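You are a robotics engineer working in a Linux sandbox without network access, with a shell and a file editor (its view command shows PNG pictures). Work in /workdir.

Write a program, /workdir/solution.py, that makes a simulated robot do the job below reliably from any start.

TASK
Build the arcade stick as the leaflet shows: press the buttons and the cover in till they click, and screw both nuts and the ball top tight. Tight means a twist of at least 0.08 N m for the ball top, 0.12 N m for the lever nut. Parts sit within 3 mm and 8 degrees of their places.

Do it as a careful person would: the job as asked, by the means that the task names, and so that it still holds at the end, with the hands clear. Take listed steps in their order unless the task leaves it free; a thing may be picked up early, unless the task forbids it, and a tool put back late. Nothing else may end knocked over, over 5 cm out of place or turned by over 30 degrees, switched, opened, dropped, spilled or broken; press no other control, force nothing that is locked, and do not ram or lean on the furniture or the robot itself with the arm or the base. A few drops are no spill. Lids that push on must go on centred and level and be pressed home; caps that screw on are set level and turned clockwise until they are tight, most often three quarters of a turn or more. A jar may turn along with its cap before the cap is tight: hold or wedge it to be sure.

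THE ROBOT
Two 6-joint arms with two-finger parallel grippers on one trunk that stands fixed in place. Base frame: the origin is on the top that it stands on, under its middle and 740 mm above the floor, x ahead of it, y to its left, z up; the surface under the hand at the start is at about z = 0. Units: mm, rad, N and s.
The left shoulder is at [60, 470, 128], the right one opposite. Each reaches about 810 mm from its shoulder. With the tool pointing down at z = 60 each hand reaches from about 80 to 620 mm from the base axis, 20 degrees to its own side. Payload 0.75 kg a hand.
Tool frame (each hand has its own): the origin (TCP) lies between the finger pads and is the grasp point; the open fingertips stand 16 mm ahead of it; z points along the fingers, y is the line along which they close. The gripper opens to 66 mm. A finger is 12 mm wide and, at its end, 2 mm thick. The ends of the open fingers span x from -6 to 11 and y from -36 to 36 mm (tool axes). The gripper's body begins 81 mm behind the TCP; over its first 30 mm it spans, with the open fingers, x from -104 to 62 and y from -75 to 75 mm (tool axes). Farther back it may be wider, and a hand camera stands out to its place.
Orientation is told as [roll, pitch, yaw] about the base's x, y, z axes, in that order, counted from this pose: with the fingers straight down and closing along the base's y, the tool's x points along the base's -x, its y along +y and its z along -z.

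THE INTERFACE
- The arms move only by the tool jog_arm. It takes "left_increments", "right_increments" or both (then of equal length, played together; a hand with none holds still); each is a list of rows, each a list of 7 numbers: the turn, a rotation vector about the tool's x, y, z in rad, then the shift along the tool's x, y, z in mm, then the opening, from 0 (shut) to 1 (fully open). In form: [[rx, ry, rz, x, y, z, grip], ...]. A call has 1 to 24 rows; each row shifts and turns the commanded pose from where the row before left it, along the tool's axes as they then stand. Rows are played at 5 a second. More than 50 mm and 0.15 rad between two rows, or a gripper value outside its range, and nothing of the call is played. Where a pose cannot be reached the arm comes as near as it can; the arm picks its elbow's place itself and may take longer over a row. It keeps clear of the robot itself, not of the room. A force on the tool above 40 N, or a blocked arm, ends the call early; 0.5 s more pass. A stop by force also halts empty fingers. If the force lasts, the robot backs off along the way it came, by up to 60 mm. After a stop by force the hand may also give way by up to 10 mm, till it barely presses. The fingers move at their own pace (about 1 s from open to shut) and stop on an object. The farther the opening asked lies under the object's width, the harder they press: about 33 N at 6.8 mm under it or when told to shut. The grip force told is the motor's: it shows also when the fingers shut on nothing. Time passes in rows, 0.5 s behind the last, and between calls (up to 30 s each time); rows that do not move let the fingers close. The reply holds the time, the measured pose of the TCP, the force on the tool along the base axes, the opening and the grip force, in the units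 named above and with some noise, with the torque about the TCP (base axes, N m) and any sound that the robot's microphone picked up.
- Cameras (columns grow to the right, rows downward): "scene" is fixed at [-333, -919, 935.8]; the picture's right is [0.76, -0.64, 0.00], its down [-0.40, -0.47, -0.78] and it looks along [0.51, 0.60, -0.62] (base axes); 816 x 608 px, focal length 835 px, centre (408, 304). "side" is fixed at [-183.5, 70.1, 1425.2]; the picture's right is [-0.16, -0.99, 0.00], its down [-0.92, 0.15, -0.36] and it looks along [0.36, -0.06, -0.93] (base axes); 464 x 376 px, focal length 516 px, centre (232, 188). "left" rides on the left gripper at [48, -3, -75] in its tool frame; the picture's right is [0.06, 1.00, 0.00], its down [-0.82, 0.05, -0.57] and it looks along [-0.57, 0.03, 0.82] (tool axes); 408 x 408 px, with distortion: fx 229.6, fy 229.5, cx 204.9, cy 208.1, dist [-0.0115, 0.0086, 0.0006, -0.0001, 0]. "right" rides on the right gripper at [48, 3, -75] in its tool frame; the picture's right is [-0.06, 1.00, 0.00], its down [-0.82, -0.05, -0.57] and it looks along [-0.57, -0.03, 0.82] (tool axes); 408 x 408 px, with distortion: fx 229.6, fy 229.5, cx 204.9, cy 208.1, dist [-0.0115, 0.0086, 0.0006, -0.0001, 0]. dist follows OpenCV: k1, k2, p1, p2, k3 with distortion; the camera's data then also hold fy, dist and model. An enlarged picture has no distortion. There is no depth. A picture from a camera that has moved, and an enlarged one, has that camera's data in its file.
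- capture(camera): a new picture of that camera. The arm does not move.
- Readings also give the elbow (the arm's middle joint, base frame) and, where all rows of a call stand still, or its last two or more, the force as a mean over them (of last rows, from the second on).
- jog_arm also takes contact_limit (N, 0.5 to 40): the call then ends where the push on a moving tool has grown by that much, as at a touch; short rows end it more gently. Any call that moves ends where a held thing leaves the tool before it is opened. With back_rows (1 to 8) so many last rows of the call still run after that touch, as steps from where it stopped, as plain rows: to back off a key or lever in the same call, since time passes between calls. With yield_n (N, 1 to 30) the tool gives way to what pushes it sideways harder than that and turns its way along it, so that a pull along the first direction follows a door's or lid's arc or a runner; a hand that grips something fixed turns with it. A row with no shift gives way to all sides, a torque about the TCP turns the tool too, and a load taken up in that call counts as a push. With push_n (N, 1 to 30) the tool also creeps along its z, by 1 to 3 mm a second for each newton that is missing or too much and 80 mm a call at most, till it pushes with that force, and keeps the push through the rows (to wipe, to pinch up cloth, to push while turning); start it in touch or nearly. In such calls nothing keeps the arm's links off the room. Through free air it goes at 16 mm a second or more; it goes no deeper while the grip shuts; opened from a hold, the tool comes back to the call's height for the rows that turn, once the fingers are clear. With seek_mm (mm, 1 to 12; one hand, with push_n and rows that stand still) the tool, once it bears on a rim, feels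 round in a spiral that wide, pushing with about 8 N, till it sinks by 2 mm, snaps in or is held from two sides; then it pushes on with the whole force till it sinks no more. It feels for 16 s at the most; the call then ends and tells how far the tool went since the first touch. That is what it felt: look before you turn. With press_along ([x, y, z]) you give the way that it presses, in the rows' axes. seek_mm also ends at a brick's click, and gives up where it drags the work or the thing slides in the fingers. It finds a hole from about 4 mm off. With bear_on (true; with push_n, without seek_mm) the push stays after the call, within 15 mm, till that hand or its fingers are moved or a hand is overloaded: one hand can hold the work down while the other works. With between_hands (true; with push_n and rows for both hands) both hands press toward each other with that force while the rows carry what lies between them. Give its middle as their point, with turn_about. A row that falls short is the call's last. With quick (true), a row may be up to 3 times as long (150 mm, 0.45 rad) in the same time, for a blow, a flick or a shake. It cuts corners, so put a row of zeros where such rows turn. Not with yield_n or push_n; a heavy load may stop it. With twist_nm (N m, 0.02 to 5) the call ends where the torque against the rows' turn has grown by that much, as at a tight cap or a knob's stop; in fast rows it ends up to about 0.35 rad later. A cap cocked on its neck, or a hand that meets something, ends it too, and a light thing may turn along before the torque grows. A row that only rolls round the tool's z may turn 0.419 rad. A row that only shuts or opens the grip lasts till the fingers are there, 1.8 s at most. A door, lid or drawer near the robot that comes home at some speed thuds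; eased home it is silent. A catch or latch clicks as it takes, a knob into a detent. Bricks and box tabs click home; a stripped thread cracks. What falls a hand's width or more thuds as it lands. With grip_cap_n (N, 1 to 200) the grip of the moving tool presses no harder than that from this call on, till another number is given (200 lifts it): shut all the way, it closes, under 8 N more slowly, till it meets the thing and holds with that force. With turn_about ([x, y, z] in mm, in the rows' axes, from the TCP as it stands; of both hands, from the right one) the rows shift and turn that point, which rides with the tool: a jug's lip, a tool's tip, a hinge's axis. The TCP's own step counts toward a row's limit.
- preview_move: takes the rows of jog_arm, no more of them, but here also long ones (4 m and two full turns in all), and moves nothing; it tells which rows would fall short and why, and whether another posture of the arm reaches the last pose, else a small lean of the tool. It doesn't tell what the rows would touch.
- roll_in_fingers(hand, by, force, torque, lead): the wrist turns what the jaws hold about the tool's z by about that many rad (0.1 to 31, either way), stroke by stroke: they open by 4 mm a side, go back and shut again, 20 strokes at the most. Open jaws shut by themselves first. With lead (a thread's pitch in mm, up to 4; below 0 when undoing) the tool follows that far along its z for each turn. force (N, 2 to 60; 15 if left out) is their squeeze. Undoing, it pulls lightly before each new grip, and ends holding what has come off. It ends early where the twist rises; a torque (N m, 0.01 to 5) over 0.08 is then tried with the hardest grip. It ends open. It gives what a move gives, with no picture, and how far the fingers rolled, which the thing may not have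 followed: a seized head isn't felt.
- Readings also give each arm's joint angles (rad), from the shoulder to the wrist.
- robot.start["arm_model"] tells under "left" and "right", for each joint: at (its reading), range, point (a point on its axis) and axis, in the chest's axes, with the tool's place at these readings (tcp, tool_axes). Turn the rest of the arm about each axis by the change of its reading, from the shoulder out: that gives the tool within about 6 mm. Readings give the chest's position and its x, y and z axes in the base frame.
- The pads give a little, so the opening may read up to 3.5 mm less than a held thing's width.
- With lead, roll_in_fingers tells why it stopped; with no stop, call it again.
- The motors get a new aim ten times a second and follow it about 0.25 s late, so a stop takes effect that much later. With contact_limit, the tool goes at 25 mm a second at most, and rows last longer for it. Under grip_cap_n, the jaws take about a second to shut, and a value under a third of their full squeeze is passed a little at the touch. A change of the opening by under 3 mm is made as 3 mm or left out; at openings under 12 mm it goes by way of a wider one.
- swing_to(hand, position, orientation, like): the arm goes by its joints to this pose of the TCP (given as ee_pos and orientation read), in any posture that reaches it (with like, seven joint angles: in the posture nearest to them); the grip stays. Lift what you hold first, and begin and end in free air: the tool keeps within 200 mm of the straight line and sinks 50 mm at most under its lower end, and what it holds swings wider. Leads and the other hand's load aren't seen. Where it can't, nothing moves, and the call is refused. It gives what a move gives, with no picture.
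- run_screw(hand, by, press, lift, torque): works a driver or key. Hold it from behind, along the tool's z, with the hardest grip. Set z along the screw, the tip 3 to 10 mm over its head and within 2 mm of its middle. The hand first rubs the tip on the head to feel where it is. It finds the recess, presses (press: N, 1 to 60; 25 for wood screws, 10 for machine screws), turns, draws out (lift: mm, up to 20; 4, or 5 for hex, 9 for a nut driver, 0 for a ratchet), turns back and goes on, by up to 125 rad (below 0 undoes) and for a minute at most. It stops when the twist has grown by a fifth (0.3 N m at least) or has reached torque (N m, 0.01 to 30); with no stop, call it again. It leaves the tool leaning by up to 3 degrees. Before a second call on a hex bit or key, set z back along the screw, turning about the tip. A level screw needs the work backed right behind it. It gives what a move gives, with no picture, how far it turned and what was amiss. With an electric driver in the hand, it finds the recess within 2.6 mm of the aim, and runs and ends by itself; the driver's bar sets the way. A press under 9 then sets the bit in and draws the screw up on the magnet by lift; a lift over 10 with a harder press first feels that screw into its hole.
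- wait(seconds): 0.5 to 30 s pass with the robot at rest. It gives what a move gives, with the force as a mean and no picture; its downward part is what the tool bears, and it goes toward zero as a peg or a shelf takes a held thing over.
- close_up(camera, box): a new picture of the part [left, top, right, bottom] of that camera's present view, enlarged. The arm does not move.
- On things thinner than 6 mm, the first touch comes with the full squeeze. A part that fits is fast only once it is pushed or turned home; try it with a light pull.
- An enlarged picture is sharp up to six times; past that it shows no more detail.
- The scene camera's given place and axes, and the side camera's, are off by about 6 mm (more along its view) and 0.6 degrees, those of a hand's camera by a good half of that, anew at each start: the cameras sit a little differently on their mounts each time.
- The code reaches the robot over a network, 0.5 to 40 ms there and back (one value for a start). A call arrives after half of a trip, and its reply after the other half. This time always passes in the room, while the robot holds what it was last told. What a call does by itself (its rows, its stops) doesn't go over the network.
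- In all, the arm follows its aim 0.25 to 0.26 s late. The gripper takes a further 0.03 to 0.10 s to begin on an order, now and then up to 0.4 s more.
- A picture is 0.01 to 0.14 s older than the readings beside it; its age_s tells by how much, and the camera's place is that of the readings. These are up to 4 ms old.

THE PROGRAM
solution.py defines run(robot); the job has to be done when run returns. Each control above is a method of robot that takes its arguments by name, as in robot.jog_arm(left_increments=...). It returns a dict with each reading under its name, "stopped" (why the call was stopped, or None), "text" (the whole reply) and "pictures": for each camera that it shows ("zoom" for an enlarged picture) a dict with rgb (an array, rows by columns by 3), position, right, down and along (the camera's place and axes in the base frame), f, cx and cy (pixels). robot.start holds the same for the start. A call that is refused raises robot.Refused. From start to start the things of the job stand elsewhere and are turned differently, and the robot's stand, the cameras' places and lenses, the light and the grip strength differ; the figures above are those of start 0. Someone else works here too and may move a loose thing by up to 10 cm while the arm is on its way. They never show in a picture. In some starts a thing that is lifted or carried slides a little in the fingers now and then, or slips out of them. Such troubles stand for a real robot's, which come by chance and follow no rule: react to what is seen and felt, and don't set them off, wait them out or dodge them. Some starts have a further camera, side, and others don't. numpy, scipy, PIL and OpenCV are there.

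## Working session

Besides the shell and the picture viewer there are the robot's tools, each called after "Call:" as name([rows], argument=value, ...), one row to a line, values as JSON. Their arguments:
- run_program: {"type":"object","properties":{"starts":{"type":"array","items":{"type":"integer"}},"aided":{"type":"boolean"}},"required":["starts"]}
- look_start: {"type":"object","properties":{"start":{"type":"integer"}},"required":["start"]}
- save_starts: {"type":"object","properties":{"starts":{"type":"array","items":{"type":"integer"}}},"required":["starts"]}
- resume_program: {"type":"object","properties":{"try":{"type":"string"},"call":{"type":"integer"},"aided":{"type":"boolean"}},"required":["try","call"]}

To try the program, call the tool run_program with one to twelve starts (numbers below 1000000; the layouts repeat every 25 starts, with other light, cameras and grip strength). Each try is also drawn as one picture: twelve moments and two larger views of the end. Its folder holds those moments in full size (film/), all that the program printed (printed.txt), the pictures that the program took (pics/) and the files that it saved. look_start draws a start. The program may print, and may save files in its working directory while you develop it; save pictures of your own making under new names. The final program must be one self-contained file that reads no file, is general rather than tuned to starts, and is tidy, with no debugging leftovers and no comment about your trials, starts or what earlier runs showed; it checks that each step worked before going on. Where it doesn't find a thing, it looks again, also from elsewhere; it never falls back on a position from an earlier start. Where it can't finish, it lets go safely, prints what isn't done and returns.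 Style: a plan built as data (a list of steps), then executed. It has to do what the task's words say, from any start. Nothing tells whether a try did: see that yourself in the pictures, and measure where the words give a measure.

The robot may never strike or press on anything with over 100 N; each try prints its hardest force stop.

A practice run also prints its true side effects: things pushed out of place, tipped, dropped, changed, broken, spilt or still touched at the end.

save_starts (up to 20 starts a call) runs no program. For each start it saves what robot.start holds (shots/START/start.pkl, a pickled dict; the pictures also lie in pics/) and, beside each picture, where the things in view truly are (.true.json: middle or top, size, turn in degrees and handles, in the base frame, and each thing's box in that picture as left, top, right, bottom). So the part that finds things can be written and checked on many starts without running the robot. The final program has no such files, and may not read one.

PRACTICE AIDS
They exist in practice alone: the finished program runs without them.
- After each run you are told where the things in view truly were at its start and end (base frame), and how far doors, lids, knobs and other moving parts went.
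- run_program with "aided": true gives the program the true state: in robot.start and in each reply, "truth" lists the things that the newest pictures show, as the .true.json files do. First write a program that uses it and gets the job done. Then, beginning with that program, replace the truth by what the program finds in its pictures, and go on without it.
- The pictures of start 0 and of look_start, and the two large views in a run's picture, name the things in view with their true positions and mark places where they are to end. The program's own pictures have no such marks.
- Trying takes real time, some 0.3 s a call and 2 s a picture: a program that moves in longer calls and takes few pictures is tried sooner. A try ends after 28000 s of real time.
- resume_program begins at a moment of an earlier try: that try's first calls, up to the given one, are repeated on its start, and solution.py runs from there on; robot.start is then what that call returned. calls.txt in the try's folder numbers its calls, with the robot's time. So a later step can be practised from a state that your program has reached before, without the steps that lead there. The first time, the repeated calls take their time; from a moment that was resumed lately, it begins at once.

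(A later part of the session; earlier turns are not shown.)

```bash
cd /workdir; cat src/c_parts.py
```

```text
# ---------------------------------------------------------------- the parts

TIP, PAD_MIDDLE = 16.0, 3.4     # where the fingers end along the tool's z, and their pads' middle along its x
LENGTHWISE, CROSSWISE = (0, np.pi), (np.pi / 2, -np.pi / 2)


@dataclass
class Grip:
    """A place where the fingers take a part."""
    width: float
    height: float
    depth: float            # how far the fingertips reach past it
    yaws: tuple = tuple(np.arange(0, 360, 15) * DEG)
    x: float = 0.0

    @property
    def pads(self):
        """The place in the tool's frame."""
        return np.array([PAD_MIDDLE, 0, TIP - self.depth])

    def tool(self, yaw, pitch=0.0, sway=0.0, side=0.0):
        """The tool's pose on the part; it comes from a side, which is 0 for the top, and leans from there."""
        rise = max(0.0, self.depth * (np.cos(pitch) - 1) + 5 * abs(np.sin(pitch)))
        frame = level(self.x, 0, self.height, yaw) @ twist((0, 0, 0, 0, -side, 0))
        return swung(frame @ tool_pose(UP * rise, 0, pitch) @ shift(*-self.pads), (sway, 0, 0), self.pads)

    def squared(self, in_hand):
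        """How a part sits in the tool's frame once the jaws have turned it square to themselves."""
        middle = np.array([self.x, 0, self.height])
        across = max(((-np.sin(yaw), np.cos(yaw), 0) for yaw in self.yaws), key=in_hand[1, :3].dot)
        return shift(0, -carry(in_hand, middle)[1], 0) @ swung(in_hand, turn_between(across, in_hand[1, :3]), middle)


@dataclass(eq=False)
class Form:
    """The shape of a part that stands on z = 0, and how the fingers take it."""
    solids: list
    marks: list             # flat outlines on the solids, such as the mouths of holes
    outline: list           # flat outlines at one height, by which the part is searched for
    face: list              # points that show its colour
    grip: Grip
    rescue: Grip            # for a part that has fallen over
    symmetry: float = 0.0   # the turn after which it looks the same; 0 where it is round

    @cached_property
    def radius(self):
        return length(self.outline[0].rim(0, 2)[:, :2]).max()

    @property
    def height(self):
        return max(solid.high for solid in self.solids)

    @property
    def cell(self):
        """The step in which it is searched for."""
        return float(np.clip(self.radius / 12, 1.0, 2.5))

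    @cached_property
    def skin(self):
        eyes = [(300, 0, 0), (0, 300, 0), (0, 0, 300)]
        return np.vstack([solid.edges(np.array(eye, float), 8)[:, :3] for solid in self.solids for eye in eyes])

    @cached_property
    def middle(self):
        return (self.skin.min(0) + self.skin.max(0)) / 2

    @property
    def extent(self):
        return length(self.skin - self.middle).max()

    def edges(self, eye, step):
        return visible_edges(self, tuple(5 * np.round(eye / 5)), round(step, 1))


@lru_cache(256)
def visible_edges(form, eye, step):
    rows = np.vstack([shape.edges(np.array(eye), step) for shape in form.solids + form.marks])
    return rows[~hidden(form.solids, np.array(eye), rows[:, :3])]


@dataclass(eq=False)
class Kind:
    name: str
    form: Form
    count: int
    tones: tuple                        # in ordinary light
    hue: tuple = (-180, 180)
    saturation: tuple = (0.0, 1.0)
    brightness: tuple = (0.0, 99.0)     # compared with the ground round it

    def has_colour(self, colour, ground):
        hue, saturation, _ = cv2.cvtColor(np.float32([[colour]]) / 255, cv2.COLOR_RGB2HSV)[0, 0]
        values = (wrap(hue, 360), saturation, colour.sum() / (ground.sum() + 1))
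        return all(low <= value <= high for value, (low, high) in zip(values, (self.hue, self.saturation, self.brightness)))


@dataclass(eq=False)
class Thing:
    kind: Kind
    pose: np.ndarray
    score: float = 1.0
    sharpness: float = 0.0  # pixels per mm in the picture that showed it
    standing: bool = True   # upright on the mat or on a tray
    sure: bool = True       # of which way up it is
    grip: Grip = None       # by which a hand holds it

    @property
    def merit(self):
        return (self.score - 0.6) * min(self.sharpness, 2.0) ** 2

    @property
    def place(self):
        return self.pose[:3, 3]

    @property
    def middle(self):
        return carry(self.pose, self.kind.form.middle)

    @property
    def from_top(self):
        """Whether a held part is held as it has to be for its seat."""
        return self.pose[2, 2] < -np.cos(45 * DEG) and (self.grip is self.kind.form.grip or self.kind is BALL)

    def shades(self, place):
        """Whether a place lies under or over the part."""
        column = np.c_[np.tile(place[:2], (45, 1)), np.arange(0, 90, 2)]
        return distance_to(self.kind.form.solids, carry(inverse(self.pose), column)).min() < 4


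def ring(diameter, z, x=0.0, y=0.0):
    return cylinder(diameter, z, z, x, y)


def spots(diameter, z):
    return ring(diameter, z).rim(z, diameter / 4)[:, :3]


def button(body):
    return Form([cylinder(body, 1.8, 17), cylinder(body + 4, 17, 21, bevel=1.1), cylinder(body - 4.6, 20, 25.3, bevel=0.75)],
                [ring(body - 3.7, 21)], [ring(body + 4, 19)], np.r_[spots(0.6 * body, 25), spots(body - 0.5, 21)],
                Grip(body + 4, 18.5, 5.5), Grip(body + 4, 18, 4.5))


LARGE, SMALL = button(29.7), button(23.7)
NUT = Kind("nut",
           Form([cylinder(15, 0, 3), cylinder(19.95, 3, 12, bevel=0.78)], [ring(6.5, 12), ring(6.5, 0)],
                [ring(19.4, 11.5), ring(6.5, 11.5)], spots(13, 12), Grip(20, 8, 3.5), Grip(20, 6, 3)),
           2, (4.6, 2.0, 0.5), (22, 65), (0.3, 1))
SLEEVE = Kind("sleeve",
              Form([cylinder(13.2, 0, 32, bevel=0.63)], [ring(9.6, 32), ring(9.6, 0)], [ring(11.5, 32)],
                   np.r_[spots(11.4, 32), spots(11.4, 28), spots(11.4, 24)], Grip(13, 24, 7), Grip(13, 6, 4)),
              1, (4.7, 2.1, 0), (5, 35), (0.3, 1))
DISC = Kind("dust disc",
            Form([cylinder(37.8, 0, 2.4), cylinder(22, 3.5, 9)], [ring(14, 9), ring(14, 0)], [ring(37.8, 2)],
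                 np.r_[spots(30, 2.4), spots(18, 9)], Grip(22, 6.5, 2.5), Grip(37.8, 1.2, 4)),
            1, (4.2, 0, 0), saturation=(0, 0.45), brightness=(0, 0.95))
BALL = Kind("ball top", Form([Sphere(17.4, 16.6)], [], [ring(35.5, 16.6)], spots(18, 31), Grip(35, 16.6, 8), Grip(35, 16.6, 8)),
            1, (4.6, 2.2, -0.9), (-15, 14), (0.45, 1))
BOARD = Kind("encoder board",
             Form([Prism(73.9, 41.9, 1.1, 2.7, 2.3), Prism(16.1, 18, 2.7, 14.3, 0.5), Prism(5.1, 30, 2.7, 7.9, 0.1, 31),
                   Prism(5.1, 30, 2.7, 7.9, 0.1, -31)], [],
                  [Prism(74, 42, 5, 5, 2), Prism(5, 30, 5, 5, 0.1, 31), Prism(5, 30, 5, 5, 0.1, -31)],
                  [(x, y, 2.7) for x in (-20, -10, 10, 20) for y in (-16, 16)],
                  Grip(16, 10, 4.5, CROSSWISE), Grip(42, 1.9, 5, LENGTHWISE), np.pi),
             1, (4.5, -0.6, 0.9), (75, 180), (0.1, 1))
COVER = Kind("cover",
             Form([Prism(81.5, 49.5, 7, 11, 3.2, bevel=1.05), Prism(74.6, 42, 0, 7, 1)], [], [Prism(81.5, 49.5, 10, 10, 3)],
                  spots(36, 11), Grip(50, 8.5, 4, LENGTHWISE), Grip(42, 3, 3, LENGTHWISE, 18), np.pi),
             1, (4.9, 1.8, -0.1), (5, 38), (0.2, 1))
LEVER = Kind("lever unit",
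             Form([Prism(54.5, 101.9, 27.3, 29.3, 6), Prism(55.8, 55.8, 0, 27.3, 1), cylinder(9, 29.3, 61.2, bevel=1.4),
                   cylinder(6.1, 61.2, 69.3, bevel=1)], [ring(7.2, z, 0, y) for z in (27.3, 29.3) for y in (40, -40)],
                  [Prism(54.5, 102, 29, 29, 6), ring(7.2, 29, 0, 40), ring(7.2, 29, 0, -40)],
                  spots(44, 29.3), Grip(9, 50, 9), Grip(55.8, 14, 6, LENGTHWISE + CROSSWISE), np.pi),
             1, (5.0, 0, 0), saturation=(0, 0.35))
WHITE = Kind("white button", SMALL, 3, (5.6, 0, 0), saturation=(0, 0.3), brightness=(1.1, 99))
RED = Kind("red button", LARGE, 2, (4.6, 2.2, -1.0), (-20, 18), (0.3, 1))
YELLOW = Kind("yellow button", LARGE, 2, (5.2, 2.1, 0.8), (30, 72), (0.2, 1))
GREEN = Kind("green button", LARGE, 2, (4.8, -0.6, 1.4), (85, 168), (0.25, 1))
BLUE = Kind("blue button", LARGE, 2, (4.9, -2.2, 0), (-170, -110), (0.25, 1))
KINDS = [BOARD, COVER, WHITE, RED, YELLOW, GREEN, BLUE, LEVER, NUT, SLEEVE, DISC, BALL]


def in_frame(frame, bodies):
    """Bodies, which are pairs of a pose and solids, as seen from a frame."""
    return [(inverse(frame) @ place, solids) for place, solids in bodies]


def showing_edges(view, form, seen, covers):
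    """The edges of a part that the picture can show; covers are in the camera's frame."""
    into = inverse(seen)
    rows = form.edges(into[:3, 3], max(0.7, 1.5 * seen[2, 3] / view.focal[0], form.radius / 25))
    rows = rows[view.tells(carry(seen, rows[:, :3]))]
    return with_contrast(unhidden(rows, into[:3, 3], in_frame(seen, covers)))


def fit_form(view, form, prior, sigma, reach, covers=(), start=None):
    """Fits a part, searching this many mm round where it is expected."""
    scale = view.focal[0] / prior[2, 3]
    finest = max(1.2, 0.55 * scale)
    return fit_edges(view, lambda seen: showing_edges(view, form, seen, covers), prior, sigma,
                     np.geomspace(max(reach * scale, finest), finest, 6), start)


def search_form(view, form, prior, sigma, span, covers=(), start=None):
    """Fits a part from each shift, up to a span, that lays its rims on edges: they are easily taken for one another."""
    start = prior if start is None else start
    pixels, normals = edge_pixels(view, showing_edges(view, form, start, covers), start)
    shifts = np.dstack(np.meshgrid(*[np.linspace(-span, span, int(span / 0.15) + 1)] * 2))
    moved = (pixels + shifts[:, :, None] * view.focal / start[2, 3]).reshape(shifts.size // 2, -1, 2)
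    change = length(view.sample(view.tones, moved + normals / 2) - view.sample(view.tones, moved - normals / 2))
    score = np.float32(change / (change + 0.05)).sum(1).reshape(shifts.shape[:2])
    peaks = score == cv2.dilate(score, np.ones((3, 3)))
    starts = [start] + [shift(x, y, 0) @ start for x, y in shifts[peaks][np.argsort(-score[peaks])[:4]]]
    fits = [fit_form(view, form, prior, sigma, 0.9, covers, start) for start in starts]
    return max(fits, key=lambda fit: fit.share - 0.015 * length((fit.seen - prior)[:3, 3]))


def weigh(form, seen, prior, doubt, axes=None):
    """Weighs a fitted pose, whose distance rests on the part's size alone, against an expected one.

    doubt is the spread of the expected pose along the axes of a frame, or else along its own.
    """
    axes = (prior if axes is None else axes)[:3, :3]
    middle, expected = (carry(matrix, UP * form.outline[0].high) for matrix in (seen, prior))
    noise = 0.1 ** 2 * np.eye(3) + np.outer(middle, middle) * (0.003 + 0.1 / form.radius) ** 2
    doubt = axes @ np.diag(np.square(doubt)) @ axes.T
    return shift(*noise @ np.linalg.solve(doubt + noise, expected - middle)) @ seen


def direction_field(view, seen, xs, ys):
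    """The direction of the picture's edges on a plane, as the cosine and sine of twice their angle."""
    pixels, known = flatten(view, seen, xs, ys)
    cell = (xs[1] - xs[0]) * view.focal[0] / abs(inverse(seen)[2, 3])
    tones = view.sample(cv2.GaussianBlur(view.tones, (0, 0), max(0.3, 0.4 * cell)), pixels)
    dx, dy = (cv2.Sobel(tones, cv2.CV_32F, k, 1 - k, scale=1 / 8) for k in (1, 0))
    weight = known / ((dx * dx + dy * dy).sum(2) + (0.03 * min(cell, 1.0)) ** 2)
    return (dx * dx - dy * dy).sum(2) * weight, 2 * (dx * dy).sum(2) * weight


def correlate(fields, cells, tangents):
    """How well edges, given in cells round a middle, run along a direction field wherever that middle is put."""
    half = int(np.abs(cells).max()) + 2
    i, j = np.round(cells + half).astype(int).T
    score = 0
    for image, wave in zip(fields, (np.cos, np.sin)):
        kernel = np.zeros((2 * half + 1, 2 * half + 1), np.float32)
        np.add.at(kernel, (j, i), -wave(2 * np.arctan2(tangents[:, 1], tangents[:, 0])) / len(cells))
        score = score + cv2.filter2D(image, -1, kernel, borderType=cv2.BORDER_CONSTANT)
    return score


def match_outline(view, form, area):
    """Poses on the bench, within an area (least and greatest x and y), where a form's outline shows."""
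    xs, ys = np.arange(area[0], area[2], form.cell), np.arange(area[1], area[3], form.cell)
    fields = direction_field(view, inverse(view.pose) @ shift(0, 0, form.outline[0].high + 2), xs, ys)
    rows = np.vstack([shape.rim(0, 0.5) for shape in form.outline])
    yaws = np.arange(0, form.symmetry, 5 * DEG) if form.symmetry else [0.0]
    scores = [correlate(fields, *(rows[:, k:k + 3] @ turn(UP * yaw)[:2].T / form.cell for k in (0, 3))) for yaw in yaws]
    best, span = np.max(scores, axis=0), int(form.radius / form.cell) + 2
    peaks = np.argwhere((best > 0.45) & (best == cv2.dilate(best, np.ones((span, span)))))
    return [level(xs[i], ys[j], 0, yaws[np.argmax([score[j, i] for score in scores])]) for j, i in peaks]


def colours_of(view, form, seen):
    """The colour of a part's face and that of the ground round it."""
    around = form.outline[0].rim(0, 4)
    around = around[:, :3] + 8 * np.cross(around[:, 3:], UP) + UP * form.outline[0].high
    return [np.median(view.sample(view.rgb, view.pixels(carry(seen, points))), axis=0) for points in (form.face, around)]


def edge_score(view, rows, seen):
    """How well the picture's edges run along a model's, from -1 to 1."""
    rows = rows[view.tells(carry(seen, rows[:, :3]))]
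    if len(rows) < 6:
        return 0.0
    pixels, normals = edge_pixels(view, rows, seen)
    across, with_ = (((view.sample(view.tones, pixels + way / 2) - view.sample(view.tones, pixels - way / 2)) ** 2).sum(1)
                     for way in (normals, normals[:, ::-1] * (-1, 1)))
    return float(np.mean((across - with_) / (across + with_ + 0.03 ** 2)))


def likeness(view, form, seen, in_view):
    """How much the picture shows a form at a pose; 0 where too little of it is in view."""
    eye = inverse(seen)[:3, 3]
    rows = form.edges(eye, 1.5)
    if view.shows(carry(seen, rows[:, :3])).mean() < in_view:
        return 0.0
    return edge_score(view, rows, seen)


def judge(view, kind, seen, in_view):
    """How sure it is that a part of this kind shows at a pose."""
    if not kind.has_colour(*colours_of(view, kind.form, seen)):
        return 0.0
    score = likeness(view, kind.form, seen, in_view)
    # A red button has nearly the outline of the ball: it wins where the rim of its plunger shows.
    if kind is RED:
        return min(score, 0.2 + edge_score(view, LARGE.solids[-1].rim(LARGE.height, 1.5), seen))
    return min(score, 0.73) if kind is BALL else score


def detect(view, kinds, area, in_view=0.9):
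    """The parts of these kinds that stand in an area of the bench."""
    found, into = [], inverse(view.pose)
    xs, ys = np.arange(area[0], area[2] + 9, 10), np.arange(area[1], area[3] + 9, 10)
    rows, columns = np.nonzero(flatten(view, into @ shift(0, 0, 15), xs, ys)[1])
    if len(rows) < 9:
        return found
    area = xs[columns.min()] - 10, ys[rows.min()] - 10, xs[columns.max()] + 10, ys[rows.max()] + 10
    for form in dict.fromkeys(kind.form for kind in kinds):
        alike = [kind for kind in kinds if kind.form is form]
        for rough in match_outline(view, form, area):
            seen = into @ rough @ shift(0, 0, 2)
            if any(kind.has_colour(*colours_of(view, form, seen)) for kind in alike):
                spin = 3 * DEG if form.symmetry else 1e-4
                seen = fit_form(view, form, seen, (4, 4, 1.5, 0.3 * DEG, 0.3 * DEG, spin), 2.5).seen
                found += [Thing(kind, view.pose @ seen, judge(view, kind, seen, in_view), view.focal[0] / seen[2, 3])
                          for kind in alike]
    return [thing for thing in found if thing.score > 0.62]


# ---------------------------------------------------------------- parts that have fallen

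def resemblance(tones, wanted):
    """How near colours are to that of a part, from 0 to 1; strong colours may fade or be shaded."""
    vivid = length(wanted[1:])
    return np.exp(-length((tones - wanted) / (0.45 + 0.15 * vivid, 0.45 + 0.25 * vivid, 0.25 + 0.25 * vivid)) ** 2)


def colour_patches(view, wanted, size):
    """Directions, in the camera's frame, of patches of a colour and a size in pixels; the plainest first."""
    alike = np.float32(resemblance(view.tones, wanted))
    alike *= 1 - cv2.dilate(1 - view.free, np.ones((5, 5)))
    patch = cv2.GaussianBlur(alike, (0, 0), size / 2) - cv2.GaussianBlur(alike, (0, 0), 1.5 * size)
    peaks = np.argwhere((patch > 0.08) & (patch == cv2.dilate(patch, np.ones((int(2 * size),) * 2))))
    peaks = peaks[np.argsort(-patch[tuple(peaks.T)])]
    return np.c_[(peaks[:, ::-1] - view.centre) / view.focal, np.ones(len(peaks))]


def attitudes(form):
    """Ways in which a part may lie, as poses with its middle at the origin."""
    axes = np.eye(3)[[1, 0]] if form.symmetry else np.eye(3)[[1]]
    tilted = [] if form is BALL.form else list(product(axes, (25, 50, 80, 100, 130, 155), range(0, 360, 15)))
    flat = list(product(axes[:1], (0, 180) if tilted else (0,), range(0, 180, 10) if form.symmetry else (0,)))
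    return [level(0, 0, 0, yaw * DEG) @ pose(turn(axis * tilt * DEG), (0, 0, 0)) @ shift(*-form.middle)
            for axis, tilt, yaw in flat + tilted]


def match_attitudes(view, form, poses, place):
    """For each way to lie near a place: how well the picture shows it, and the ray on which its middle is then."""
    into = inverse(view.pose) @ shift(*place)
    span = 14 + 0.3 * form.radius
    count = int((span + 1.2 * form.extent) / form.cell)
    cells = form.cell * np.arange(-count, count + 1)
    fields = direction_field(view, shift(*into[:3, 3]), cells, cells)
    near = np.hypot(*np.meshgrid(cells, cells)) < span
    found = []
    for seen in (into @ lying for lying in poses):
        rows = form.edges(inverse(seen)[:3, 3], form.cell)
        pixels, normals = edge_pixels(view, rows, seen)
        flat = (pixels - view.pixels(into[:3, 3])) * into[2, 3] / view.focal / form.cell
        _, score, _, (i, j) = cv2.minMaxLoc(correlate(fields, flat, normals[:, ::-1] * (-1, 1)) * near)
        found.append((score, view.pose[:3, :3] @ unit(into[:3, 3] + (cells[i], cells[j], 0))))
    return found


def meeting(views, rays):
    """The point nearest to a ray of each camera."""
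    across = [np.eye(3) - np.outer(ray, ray) for ray in rays]
    return np.linalg.solve(sum(across), sum(matrix @ view.pose[:3, 3] for matrix, view in zip(across, views)))


def fit_together(views, form, rough, bodies):
    """Fits a part in several pictures at once; gives how much of its edges they bear out, their share, and its pose."""
    lean = 1e-4 if form is BALL.form else 12 * DEG
    sigma = 4, 4, 4, lean, lean, lean if form.symmetry else 1e-4
    for reach in (1.5 * form.cell + 1, 1.5, 0.8):
        fits = [fit_form(view, form, inverse(view.pose) @ rough, sigma, reach, in_frame(view.pose, bodies)) for view in views]
        scales = [fit.certainty(0.4, 0.4 * DEG, 2.0) for fit in fits]
        changes = [scale @ twist_of(inverse(rough) @ view.pose @ fit.seen) for scale, view, fit in zip(scales, views, fits)]
        rough = rough @ twist(np.linalg.lstsq(np.vstack(scales), np.concatenate(changes), rcond=None)[0])
    fits = [fit_form(view, form, inverse(view.pose) @ rough, (0.3, 0.3, 0.3, 1e-3, 1e-3, 1e-3), 0.5, in_frame(view.pose, bodies))
            for view in views]
    scores = [edge_score(view, showing_edges(view, form, fit.seen, in_frame(view.pose, bodies)), fit.seen) for view, fit in zip(views, fits)]
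    sizes = [fit.tried for fit in fits]
    return np.dot(np.subtract(scores, 0.35), sizes), np.dot(scores, sizes) / (sum(sizes) + 20), rough


def locate(views, form, place, bodies):
    """The best fit of a part that lies anyhow near a place."""
    poses = attitudes(form)
    matches = list(zip(*[match_attitudes(view, form, poses, place) for view in views]))
    ranks = np.argsort([-sum(score for score, _ in match) for match in matches])
    chosen = [k for way in (-1, 0, 1) for k in [k for k in ranks if round(0.8 * poses[k][2, 2]) == way][:3]]
    fits = [fit_together(views, form, shift(*meeting(views, [ray for _, ray in matches[k]])) @ poses[k], bodies) for k in chosen]
    note("  located", [(int(a), round(b, 2), int(tilt_of(c) / DEG)) for a, b, c in fits])
    return max(fits, key=lambda fit: fit[0])


def find_hole(view, seen):
    """The direction in which the ball's hole lies, in the ball's frame; None where the picture shows no dark spot on it."""
    ball = BALL.form.solids[0]
    x, y = np.mgrid[-0.9:0.9:0.02, -0.9:0.9:0.02].reshape(2, -1)
    frame = turn(turn_between(UP, inverse(seen)[:3, 3] - UP * ball.z))
    ways = np.c_[x, y, np.sqrt(np.abs(1 - x * x - y * y))][x * x + y * y < 0.85] @ frame.T
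    across = unit(np.cross(ways, frame[:, 0]))[:, None]
    angles = np.arange(0, 360, 30)[:, None] * DEG
    circle = np.cos(angles) * across + np.sin(angles) * np.cross(ways[:, None], across)
    inner, outer = (view.sample(view.smooth[..., 0], view.pixels(carry(seen, UP * ball.z + ball.radius * unit(
        ball.radius * ways[:, None] + radius * circle)))) for radius in (1.8, 4.6))
    darkness = np.maximum(0.75 - inner.max(1) / outer.min(1), 0)
    darkness *= ways @ ways[darkness.argmax()] > 0.98
    note("  hole", darkness.max(), (darkness > 0).sum())
    return unit(darkness @ ways) if darkness.max() > 0.05 else None
```

```bash
cd /workdir; cat src/d_hand.py
```

```text
# ---------------------------------------------------------------- arms

LIVE_JOINTS = [0, 1, 3, 4, 5, 6]
JOINT_MARGINS = np.array([0.06, 0.06, 0.25, 0.06, 0.06, 0.06])
JOINT_STIFFNESS = 1000 * np.array([43, 265, 227, 10, 37, 10])
ELBOW_ROOM = 500.0
SHORT_MOVE = 0.012
ROLL_STEP = 0.41
FULL_OPENING = 66.0
FOCAL, PICTURE_SIZE = 230.0, 408
FINGER = np.array([[13.3, 13.54, -10], [8.4, 1.52, TIP], [8.4, 0, TIP], [-1.5, -0.11, 15.8], [-12.7, 3.0, -15]])
FINGER_SHADOW = np.array([[20.4, 40, -42], [13.4, 13.6, -10], [8.4, 1.6, TIP], [8.4, 0, TIP], [-1.6, -0.1, TIP],
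                          [-27.6, 7, -57], [-16.6, 40, -57]])
CAMERA_MOUNTS = {side: pose(turn((0, 0, k * 3.43 * DEG)) @ turn((0, -35.08 * DEG, 0)) @ turn((0, 0, 90 * DEG)), (47.9, k * 2.85, z))
                 for side, k, z in (("left", -1, -75.1), ("right", 1, -73.6))}


def finger(outline, width, side):
    return (outline + (0, width / 2, 0)) * (1, side, 1)


def eased(rows):
    """Shares of a move, row by row, that start and end it gently."""
    speeds = np.convolve(np.ones(max(int(rows + 1), 3)), (1, 2, 1))
    return np.cumsum(speeds) / speeds.sum()


def rows_through(poses, jaws):
    return [[*np.roll(twist_of(inverse(a) @ b), 3).tolist(), jaws] for a, b in zip(poses, poses[1:])]


def roll(angle, opening):
    """Rows that roll the tool clockwise."""
    count = max(1, int(np.ceil(abs(angle) / ROLL_STEP - 0.01)))
    return [[0, 0, float(angle) / count, 0, 0, 0, opening / FULL_OPENING]] * count


def box_skin(box, step):
    low, high = ((box.x + k * box.wide / 2, box.y + k * box.deep / 2, z) for k, z in ((-1, box.low), (1, box.high)))
    grid = np.stack(np.meshgrid(*[np.linspace(a, b, int((b - a) / step) + 2) for a, b in zip(low, high)]), -1).reshape(-1, 3)
    return grid[((grid == low) | (grid == high)).any(1)]


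GRIPPER_BODY = [Prism(62, 152, -102, -73, x=-3), Prism(42, 44, -97, -73, x=41), Prism(78, 54, -137, -95, x=-73),
                Prism(70, 60, -220, -137, x=-5)]
BODY_SKIN = np.vstack([box_skin(box, 22) for box in GRIPPER_BODY])
FINGER_CUTS = (TIP, 12, 8, 3, -3, -10, -20, -32, -45, -58, -72)


def finger_cut(z):
    """A finger's least and greatest x at a height, and how far its two faces stand from the pad's end."""
    return (np.interp(z, (-50, -15, TIP), (-26, -12.7, -1.5)), np.interp(z, (-50, -10, TIP), (27, 13.3, 8.4)),
            0.1 * (TIP - z), np.interp(z, (-45, -10, TIP), (29, 13.5, 1.5)))


@lru_cache(64)
def gripper_skin(width):
    """Points on the gripper, in the tool's frame, with the room that each is to keep."""
    rows = []
    for z in FINGER_CUTS:
        back, front, inner, outer = finger_cut(z)
        rows += [(x, k * (width / 2 + y), z, 0.04 * (TIP - z)) for k in (-1, 1) for y in (inner, outer)
                 for x in np.linspace(back, front, 5)]
    return np.vstack([rows, np.c_[BODY_SKIN, np.full(len(BODY_SKIN), 7.0)]])


def gripper_solids(width):
    solids = list(GRIPPER_BODY)
    for high, low in zip(FINGER_CUTS, FINGER_CUTS[1:]):
        back, front, inner, outer = finger_cut((high + low) / 2)
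        solids += [Prism(front - back, outer - inner, low, high, 0, (back + front) / 2, k * (width + inner + outer) / 2)
                   for k in (-1, 1)]
    return solids


class Chain:
    """The kinematics of an arm as its motors read it."""

    def __init__(self, model, chest):
        self.at = np.array(model["at"])[LIVE_JOINTS]
        self.limits = np.array(model["range"])[LIVE_JOINTS]
        self.points = carry(chest, model["point"])[LIVE_JOINTS]
        self.axes = unit(np.array(model["axis"])[LIVE_JOINTS] @ chest[:3, :3].T)
        self.tool = chest @ from_axes(model["tool_axes"], model["tcp"])
        self.shoulder = self.points[1]

    def frames(self, joints):
        """The tool's pose, and a point on the axis of each joint with that axis."""
        rotation, origin = np.eye(3), np.zeros(3)
        points, axes = [], []
        for point, axis, angle in zip(self.points, self.axes, joints - self.at):
            points.append(rotation @ point + origin)
            axes.append(rotation @ axis)
            rotation = rotation @ turn(axis * angle)
            origin = points[-1] - rotation @ point
        return pose(rotation, origin) @ self.tool, np.array(points), np.array(axes)

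    def forward(self, joints):
        return self.frames(joints)[0]

    def jacobian(self, joints):
        tool, points, axes = self.frames(joints)
        return tool, np.vstack([np.cross(axes, tool[:3, 3] - points).T, axes.T])

    def bearing(self, position):
        return np.arctan2(*(position - self.shoulder)[1::-1])

    def solve(self, goal, seed=None):
        """The joint angles for a pose, or None where the arm does not reach it."""
        if seed is None:
            seed = self.at.copy()
            seed[0] += self.axes[0, 2] * wrap(self.bearing(goal[:3, 3]) - self.bearing(self.tool[:3, 3]))
            tool, _, axes = self.frames(seed)
            seed[5] = wrap(seed[5] + axes[5, 2] * wrap(yaw_of(goal) - yaw_of(tool)))
        joints = np.array(seed, float)
        scale = np.array([1, 1, 1, 200, 200, 200.0])
        for _ in range(30):
            tool, slope = self.jacobian(joints)
            miss = scale * np.r_[goal[:3, 3] - tool[:3, 3], turn_of(goal[:3, :3] @ tool[:3, :3].T)]
            if length(miss) < 0.003:
                return joints
            slope = slope * scale[:, None]
            step = np.linalg.solve(slope.T @ slope + np.eye(6), slope.T @ miss)
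            joints += step * min(1, 0.4 / np.abs(step).max())
        return None

    def load(self, joints):
        """How heavily the arm's weight bears on the shoulder."""
        _, points, axes = self.frames(joints)
        outward = np.cross(axes[1], UP)
        return (0.75 * (points[2] - points[1]) + 1.35 * (points[4] - points[1])) @ outward / 300


class Hand:
    """An arm with its gripper and camera.  Poses are true ones, as far as the calibration tells."""

    ERROR_SPREAD = np.r_[np.array([1, 1, 1.5, 3, 3, 3]) * DEG, 2, 2, 2, 0.3 * DEG, 0.3 * DEG, 0.01 * DEG,
                         4, 4, 4, np.full(3, 0.4 * DEG), 0.1 * DEG]

    def __init__(self, robot, side):
        start = robot.start
        self.robot, self.side, self.sign = robot, side, 1 if side == "left" else -1
        self.chain = Chain(start["arm_model"][side], from_axes(start["chest axes"], start["chest position"]))
        self.snaps = 0
        self.read(start)
        self.told_mount = CAMERA_MOUNTS[side]
        self.errors = np.zeros(len(self.ERROR_SPREAD))
        self.command, self.anchored = self.chain.forward(self.joints), False
        self.jaws = 1.0
        self.way = np.zeros(6, int)
        self.learnt = np.zeros((5, 6))
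        self.held = None

    # what the readings mean

    def read(self, reply):
        self.reply = reply
        told = pose(Rotation.from_euler("xyz", self.reading("orientation")).as_matrix() @ DOWN, self.reading("ee_pos"))
        rough = np.array(self.reading("joint angles"))[LIVE_JOINTS]
        fine = self.chain.solve(told, rough)
        self.joints = rough if fine is None else fine
        self.width = self.reading("width")
        self.snaps += any(line.startswith("heard") and "snap" in line for line in reply.get("text", "").splitlines())
        return reply

    def reading(self, name):
        return self.reply[f"{self.side}_{name}"]

    def holds(self, grip):
        return -4.5 < self.width - grip.width < 0.5 and self.jaws == 0

    def empty(self):
        return self.width < 3 or self.jaws > 0

    def bears(self):
        """Whether the tool bears down on something."""
        return self.reading("force")[2] > 10

    def bias(self, joints):
        return self.errors[:6] + np.eye(6)[1] * self.errors[18] * self.chain.load(joints)

    @property
    def base(self):
        foot = shift(*self.chain.shoulder)
        return foot @ twist(self.errors[6:12]) @ inverse(foot)

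    @property
    def mount(self):
        return self.told_mount @ twist(self.errors[12:18])

    def pose_at(self, joints):
        return self.base @ self.chain.forward(joints + self.bias(joints))

    @property
    def pose(self):
        return self.pose_at(self.joints)

    def joints_for(self, goal, seed=None):
        true = self.chain.solve(inverse(self.base) @ goal, None if seed is None else seed + self.errors[:6])
        return None if true is None else true - self.bias(true)

    def allows(self, joints):
        """Whether a posture keeps off the joints' stops, the wrist bent, and the elbow off the room beside the bench."""
        low, high = self.chain.limits.T
        return bool((joints > low + JOINT_MARGINS).all() and (joints < high - 0.06).all() and joints[4] > 0.35
                    and abs(self.chain.frames(joints)[1][2, 1]) < ELBOW_ROOM)

    def reach(self, goal, seed=None):
        joints = self.joints_for(goal, seed)
        return joints if joints is not None and self.allows(joints) else None

    def reach_tilted(self, goal):
        """A posture for a pose that is far from pointing down."""
        swing, joints = turn_between(goal[:3, 2], -UP), None
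        for share in np.linspace(1, 0, 2 + int(2 * length(swing))):
            joints = self.reach(pose(turn(share * swing) @ goal[:3, :3], goal[:3, 3]), joints)
            if joints is None:
                break
        return joints

    def permits(self, postures):
        """Whether the robot's guard against itself lets the arm go through these postures, with a little to spare."""
        place = self.chain.forward(postures[-1])[:3, 3]
        inward = min((self.chain.shoulder - place)[:2], -place[:2], key=length)
        if length(inward) > 270:
            return True
        way = self.route(postures[0])
        poses = [self.chain.forward(joints) for joints in way[::len(way) // 16 + 1]]
        poses += [shift(*5 * unit(inward), 0) @ self.chain.forward(joints) for joints in postures]
        text = self.robot.preview_move(**{self.side + "_increments": rows_through([self.command] + poses, 1.0)})["text"]
        return all(int(row) <= len(poses) - len(postures) for row in re.findall(r"\d+", text.split("(")[0]))

    def reach_near(self, goal):
        """A posture for a pose that may give way toward the middle of the arm's range."""
        outward = (goal[:3, 3] - self.chain.shoulder) * (1, 1, 0)
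        way = unit(outward) * np.sign(400 - length(outward))
        for distance in range(0, 200, 15):
            joints = self.reach(shift(*way * distance) @ goal)
            if joints is not None:
                return joints
        return None

    def skin(self, postures, width, load=None):
        """Points on the arm, its gripper and its load in these postures, with the room that each is to keep."""
        on_tool = gripper_skin(width)
        if load is not None:
            points = carry(load.pose, load.kind.form.skin)
            on_tool = np.vstack([on_tool, np.c_[points, np.zeros(len(points))]])
        rows = []
        for joints in postures:
            tool, points, _ = self.chain.frames(joints + self.bias(joints))
            forearm = np.linspace(points[4], points[2], 8)
            rows += [np.c_[carry(self.base @ tool, on_tool[:, :3]), on_tool[:, 3]], np.c_[forearm, np.full(8, 45.0)]]
        rows = np.vstack(rows)
        return rows[:, :3], rows[:, 3]

    def bodies(self, joints):
        """The gripper and the forearm in a posture, as obstacles for the other hand."""
        _, points, _ = self.chain.frames(joints)
        forearm = pose(turn(turn_between(UP, points[2] - points[4])), points[4])
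        return [(self.pose_at(joints), gripper_solids(self.width)), (forearm, [cylinder(90, -30, 320)])]

    # seeing

    def look_at(self, place, radius):
        """An enlarged picture of what lies within a radius of a place."""
        point = carry(inverse(self.pose @ self.mount), place)
        half = int(np.clip(radius * FOCAL * length(point) / point[2] ** 2, 34, PICTURE_SIZE / 2))
        left, top = np.clip(FOCAL * point[:2] / point[2] + PICTURE_SIZE / 2 - half, 0, PICTURE_SIZE - 2 * half).astype(int).tolist()
        return self.look([left, top, left + 2 * half, top + 2 * half])

    def look(self, box=None):
        if box is None:
            return self.view_of(self.robot.capture(camera=self.side)["pictures"][self.side])
        return self.view_of(self.robot.close_up(camera=self.side, box=box)["pictures"]["zoom"])

    def view_of(self, picture):
        view = View(picture)
        joints = self.chain.solve(view.told @ inverse(self.told_mount), self.joints)
        view.joints = self.joints = self.joints if joints is None else joints
        view.pose = self.pose @ self.mount
        margin = (1.0 if self.errors.any() else 7.0) * view.focal[0] / 100
        for side in (-1, 1):
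            view.cover(carry(inverse(self.mount), finger(FINGER_SHADOW, self.width, side)), margin)
        view.free[:2] = view.free[-2:] = view.free[:, :2] = view.free[:, -2:] = 0
        return view

    def find_fingers(self, view):
        """Fits the outline of the open fingers, which tells how the camera sits on the gripper."""
        rows = []
        for side in (-1, 1):
            corners = finger(FINGER, self.width, side)[::side]
            rows += [stroke(a, b, 0.7) for a, b in zip(corners, corners[1:])]
        rows = with_contrast(np.vstack(rows), LIGHTER)
        bare = copy(view)
        bare.free = np.ones_like(view.free)
        prior, sigma = inverse(self.told_mount), (4, 4, 4, 0.5 * DEG, 0.5 * DEG, 0.5 * DEG)
        fits = [fit_edges(bare, lambda seen: rows[bare.shows(carry(seen, rows[:, :3]))], prior, sigma,
                          (12, 8, 5, 3, 2, 1.5), prior @ shift(x, y, 0)) for x in (-5, 0, 5) for y in (-5, 0, 5)]
        return max(fits, key=lambda fit: fit.matched)

    # moving

    def lag(self, joints, way):
        """How far each joint stays from its command; way is +-2 after a long move, +-1 after a short one, else 0."""
        load = self.chain.load(joints)
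        sag = np.array([0, 5 + 8 * load, 5, 0, 1.5, 0])
        friction = np.array([2.7, 7.5 + 4.8 * abs(load), 9, 3.5, 4.5, 4.3])
        learnt = np.where(way, self.learnt[way, range(6)], self.learnt[[-2, 2]].mean(0))
        return (sag - np.sign(way) * friction) / 1000 + learnt

    def anchor(self):
        """Gives the arm a command that is known, without moving it; only in free air."""
        self.way = np.zeros(6, int)
        command = self.chain.forward(self.joints - self.lag(self.joints, self.way))
        self.read(self.robot.swing_to(hand=self.side, position=command[:3, 3].tolist(), like=self.reading("joint angles"),
                                      orientation=Rotation.from_matrix(command[:3, :3] @ DOWN).as_euler("xyz").tolist()))
        self.command, self.anchored = command, True

    def jog(self, rows, **options):
        """Plays rows; tells whether a rise of the twist ended them."""
        stopped = self.read(self.robot.jog_arm(**{self.side + "_increments": rows}, **options))["stopped"]
        for row in rows:
            self.command, self.jaws = self.command @ pose(turn(row[:3]), row[3:6]), float(row[6])
        if stopped or "out of reach" in self.reply["text"]:
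            self.command, self.anchored = self.chain.forward(self.joints), False
        if self.held and self.empty():
            raise Trouble(f"the {self.held.kind.name} has slipped out")
        if stopped and "torque grew" not in stopped:
            raise Trouble(stopped)
        return bool(stopped)

    def send(self, commands):
        """Plays commanded joint angles, a row each."""
        poses = [self.command]
        for joints in commands:
            start = poses[-1]
            step = twist_of(inverse(start) @ self.chain.forward(joints))
            count = int(max(length(step[:3]) / 48, length(step[3:]) / 0.145)) + 1
            poses += [start @ twist(step * k / count) for k in range(1, count + 1)]
        rows = rows_through(poses, self.jaws)
        for first in range(0, len(rows), 24):
            self.jog(rows[first:first + 24])

    def follow(self, path):
        """Leads the joints through a path of readings, making up for their sag and friction."""
        path = np.array([self.joints] + list(path))
        commands, size = [], 1 + (np.ptp(path, axis=0) > SHORT_MOVE)
        for k, joints in enumerate(path):
            change = path[min(k + 2, len(path) - 1)] - path[max(k - 2, 0)]
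            self.way = np.where(np.abs(change) > 0.0007, np.where(change > 0, size, -size), self.way if k else 0)
            commands.append(joints - self.lag(joints, self.way))
        self.send(commands)

    def route(self, goal, start=None, pace=35.0):
        """Joint angles on the way to goal joint angles, along an arc round the shoulder."""
        start = self.joints if start is None else start
        ends = np.array([self.chain.forward(joints)[:3, 3] for joints in (start, goal)])
        bearings = np.unwrap([self.chain.bearing(end) for end in ends])
        radii = length((ends - self.chain.shoulder)[:, :2])
        size = max(length(ends[1] - ends[0]) / pace, np.abs(goal - start).max() / 0.11)
        path = []
        for t in eased(size)[:-1]:
            seed = start + t * (goal - start)
            bearing, radius, z = (a + t * (b - a) for a, b in (bearings, radii, ends[:, 2]))
            x, y = self.chain.shoulder[:2] + radius * np.array([np.cos(bearing), np.sin(bearing)])
            joints = self.chain.solve(pose(self.chain.forward(seed)[:3, :3], (x, y, z)), seed)
            path.append(seed if joints is None else joints)
        return path + [goal]

    def line(self, goal, pace, start=None):
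        """Joint angles on the straight way to a pose."""
        path = [self.joints if start is None else start]
        here = self.pose_at(path[0])
        step = twist_of(inverse(here) @ goal)
        for t in eased(max(length(step[:3]) / pace, length(step[3:]) / 0.1)):
            path.append(self.joints_for(here @ twist(step * t), path[-1]))
            if path[-1] is None:
                raise Trouble(f"the {self.side} hand cannot reach there")
        return path[1:]

    def go(self, path):
        """Follows a path through free air, and corrects the lag of the joints by how far they miss its end."""
        start = self.joints
        self.follow(path)
        if not self.anchored and not self.bears():
            self.anchor()
            self.follow(self.route(path[-1]))
        elif not self.bears():
            self.learnt[self.way, range(6)] += 0.3 * np.clip(self.joints - path[-1], -0.008, 0.008)
            note("lag", self.side, self.way, 1000 * (self.joints - path[-1]), 1000 * (path[-1] - start), 1000 * self.learnt[self.way, range(6)])

    def rise(self, height, pace=14.0):
        self.follow(self.line(raised(self.pose, height), pace))

    def miss(self, goal):
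        return self.pose[:3, 3] - goal[:3, 3]

    def settle(self, goal, tolerance, pace=12.0, weights=(1, 1, 0.4)):
        """Goes straight to a pose and makes up for what the joints' friction leaves."""
        for _ in range(4):
            self.go(self.line(goal, pace))
            if length(self.miss(goal) * weights) < tolerance or self.bears():
                break

    def push(self, start, end):
        """Bears straight down on what the tool touches, with a force that grows from start to end."""
        joints = self.joints
        per_newton = -self.chain.jacobian(joints)[1][2] / JOINT_STIFFNESS
        self.way = np.where(per_newton > 0, 2, -2) * (np.abs(per_newton) > 1e-4)
        hold = joints - self.lag(joints, self.way)
        self.send([hold + force * per_newton for force in np.linspace(start, end, 4)])

    def strokes(self, stroke, place):
        """Takes hold at a place and turns clockwise, in as many strokes as go into a call.

        Gives the angle turned, or None where the twist rose.
        """
        opening = self.jaws * FULL_OPENING
        nudge = np.clip(0.6 * carry(inverse(self.pose), place), -2, 2)
        forth = roll(0, 0) + roll(stroke, 0)
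        again = roll(0, opening) + roll(-stroke, opening) + forth
        count = (23 - len(forth)) // len(again)
        if self.jog([[0, 0, 0, *nudge.tolist(), self.jaws]] + forth + again * count, twist_nm=0.08):
            self.relax()
            return None
        return (count + 1) * stroke

    def wind_back(self, wrist, opening):
        """Lets go, and rolls back to an angle of the wrist."""
        self.jog(roll(0, opening) + roll(self.joints[5] - wrist, opening))

    def tighten(self, goal):
        """Takes hold and turns on in small steps; tells whether the twist reached a goal."""
        self.set_opening(0)
        step = 0.04
        for _ in range(24):
            self.jog(roll(step / 2, 0) * 2)
            lacking = goal - self.reading("wrist_torque")[2]
            note("twist", goal - lacking, self.width, self.pose[:3, 3], self.reading("force"))
            if lacking < 0:
                return True
            step = np.clip(0.4 * lacking, 0.02, 0.1)
        return False

    def relax(self):
        """Takes the make-up for friction out of the command, so that the arm does not creep on."""
        self.way = np.zeros(6, int)
        self.send([self.joints - self.lag(self.joints, self.way)])

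    def set_opening(self, width, **options):
        self.jaws = float(np.clip(width / FULL_OPENING, 0, 1))
        self.jog([[0, 0, 0, 0, 0, 0, self.jaws]], **options)


def calibrate(hands, fingers, sightings, case):
    """Finds the arms' errors and the case's pose that best explain the sightings of both."""
    finger_roots = [fingers[hand].certainty(0.1, 0.1 * DEG, 1.0) for hand in hands]
    case_roots = [fit.certainty(0.35, 0.1 * DEG, 1.5) for _, _, fit in sightings]
    size = len(Hand.ERROR_SPREAD)

    def apply(values):
        for k, hand in enumerate(hands):
            hand.errors = values[3 + k * size:3 + (k + 1) * size] * Hand.ERROR_SPREAD
        return case @ level(10 * values[0], 10 * values[1], 0, 3 * DEG * values[2])

    def misses(values):
        placed = apply(values)
        rows = [values[:3] / 5, values[3:]]
        rows += [scale @ twist_of(inverse(fingers[hand].seen) @ inverse(hand.mount))
                 for hand, scale in zip(hands, finger_roots)]
        for (hand, joints, fit), scale in zip(sightings, case_roots):
            miss = scale @ twist_of(inverse(hand.pose_at(joints) @ hand.mount @ fit.seen) @ placed)
            rows.append(miss / (1 + miss @ miss / 100) ** 0.25)
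        return np.concatenate(rows)

    first = np.concatenate([np.zeros(3)] + [hand.errors / Hand.ERROR_SPREAD for hand in hands])
    return apply(least_squares(misses, first, method="lm", xtol=1e-4, ftol=1e-4).x)
```

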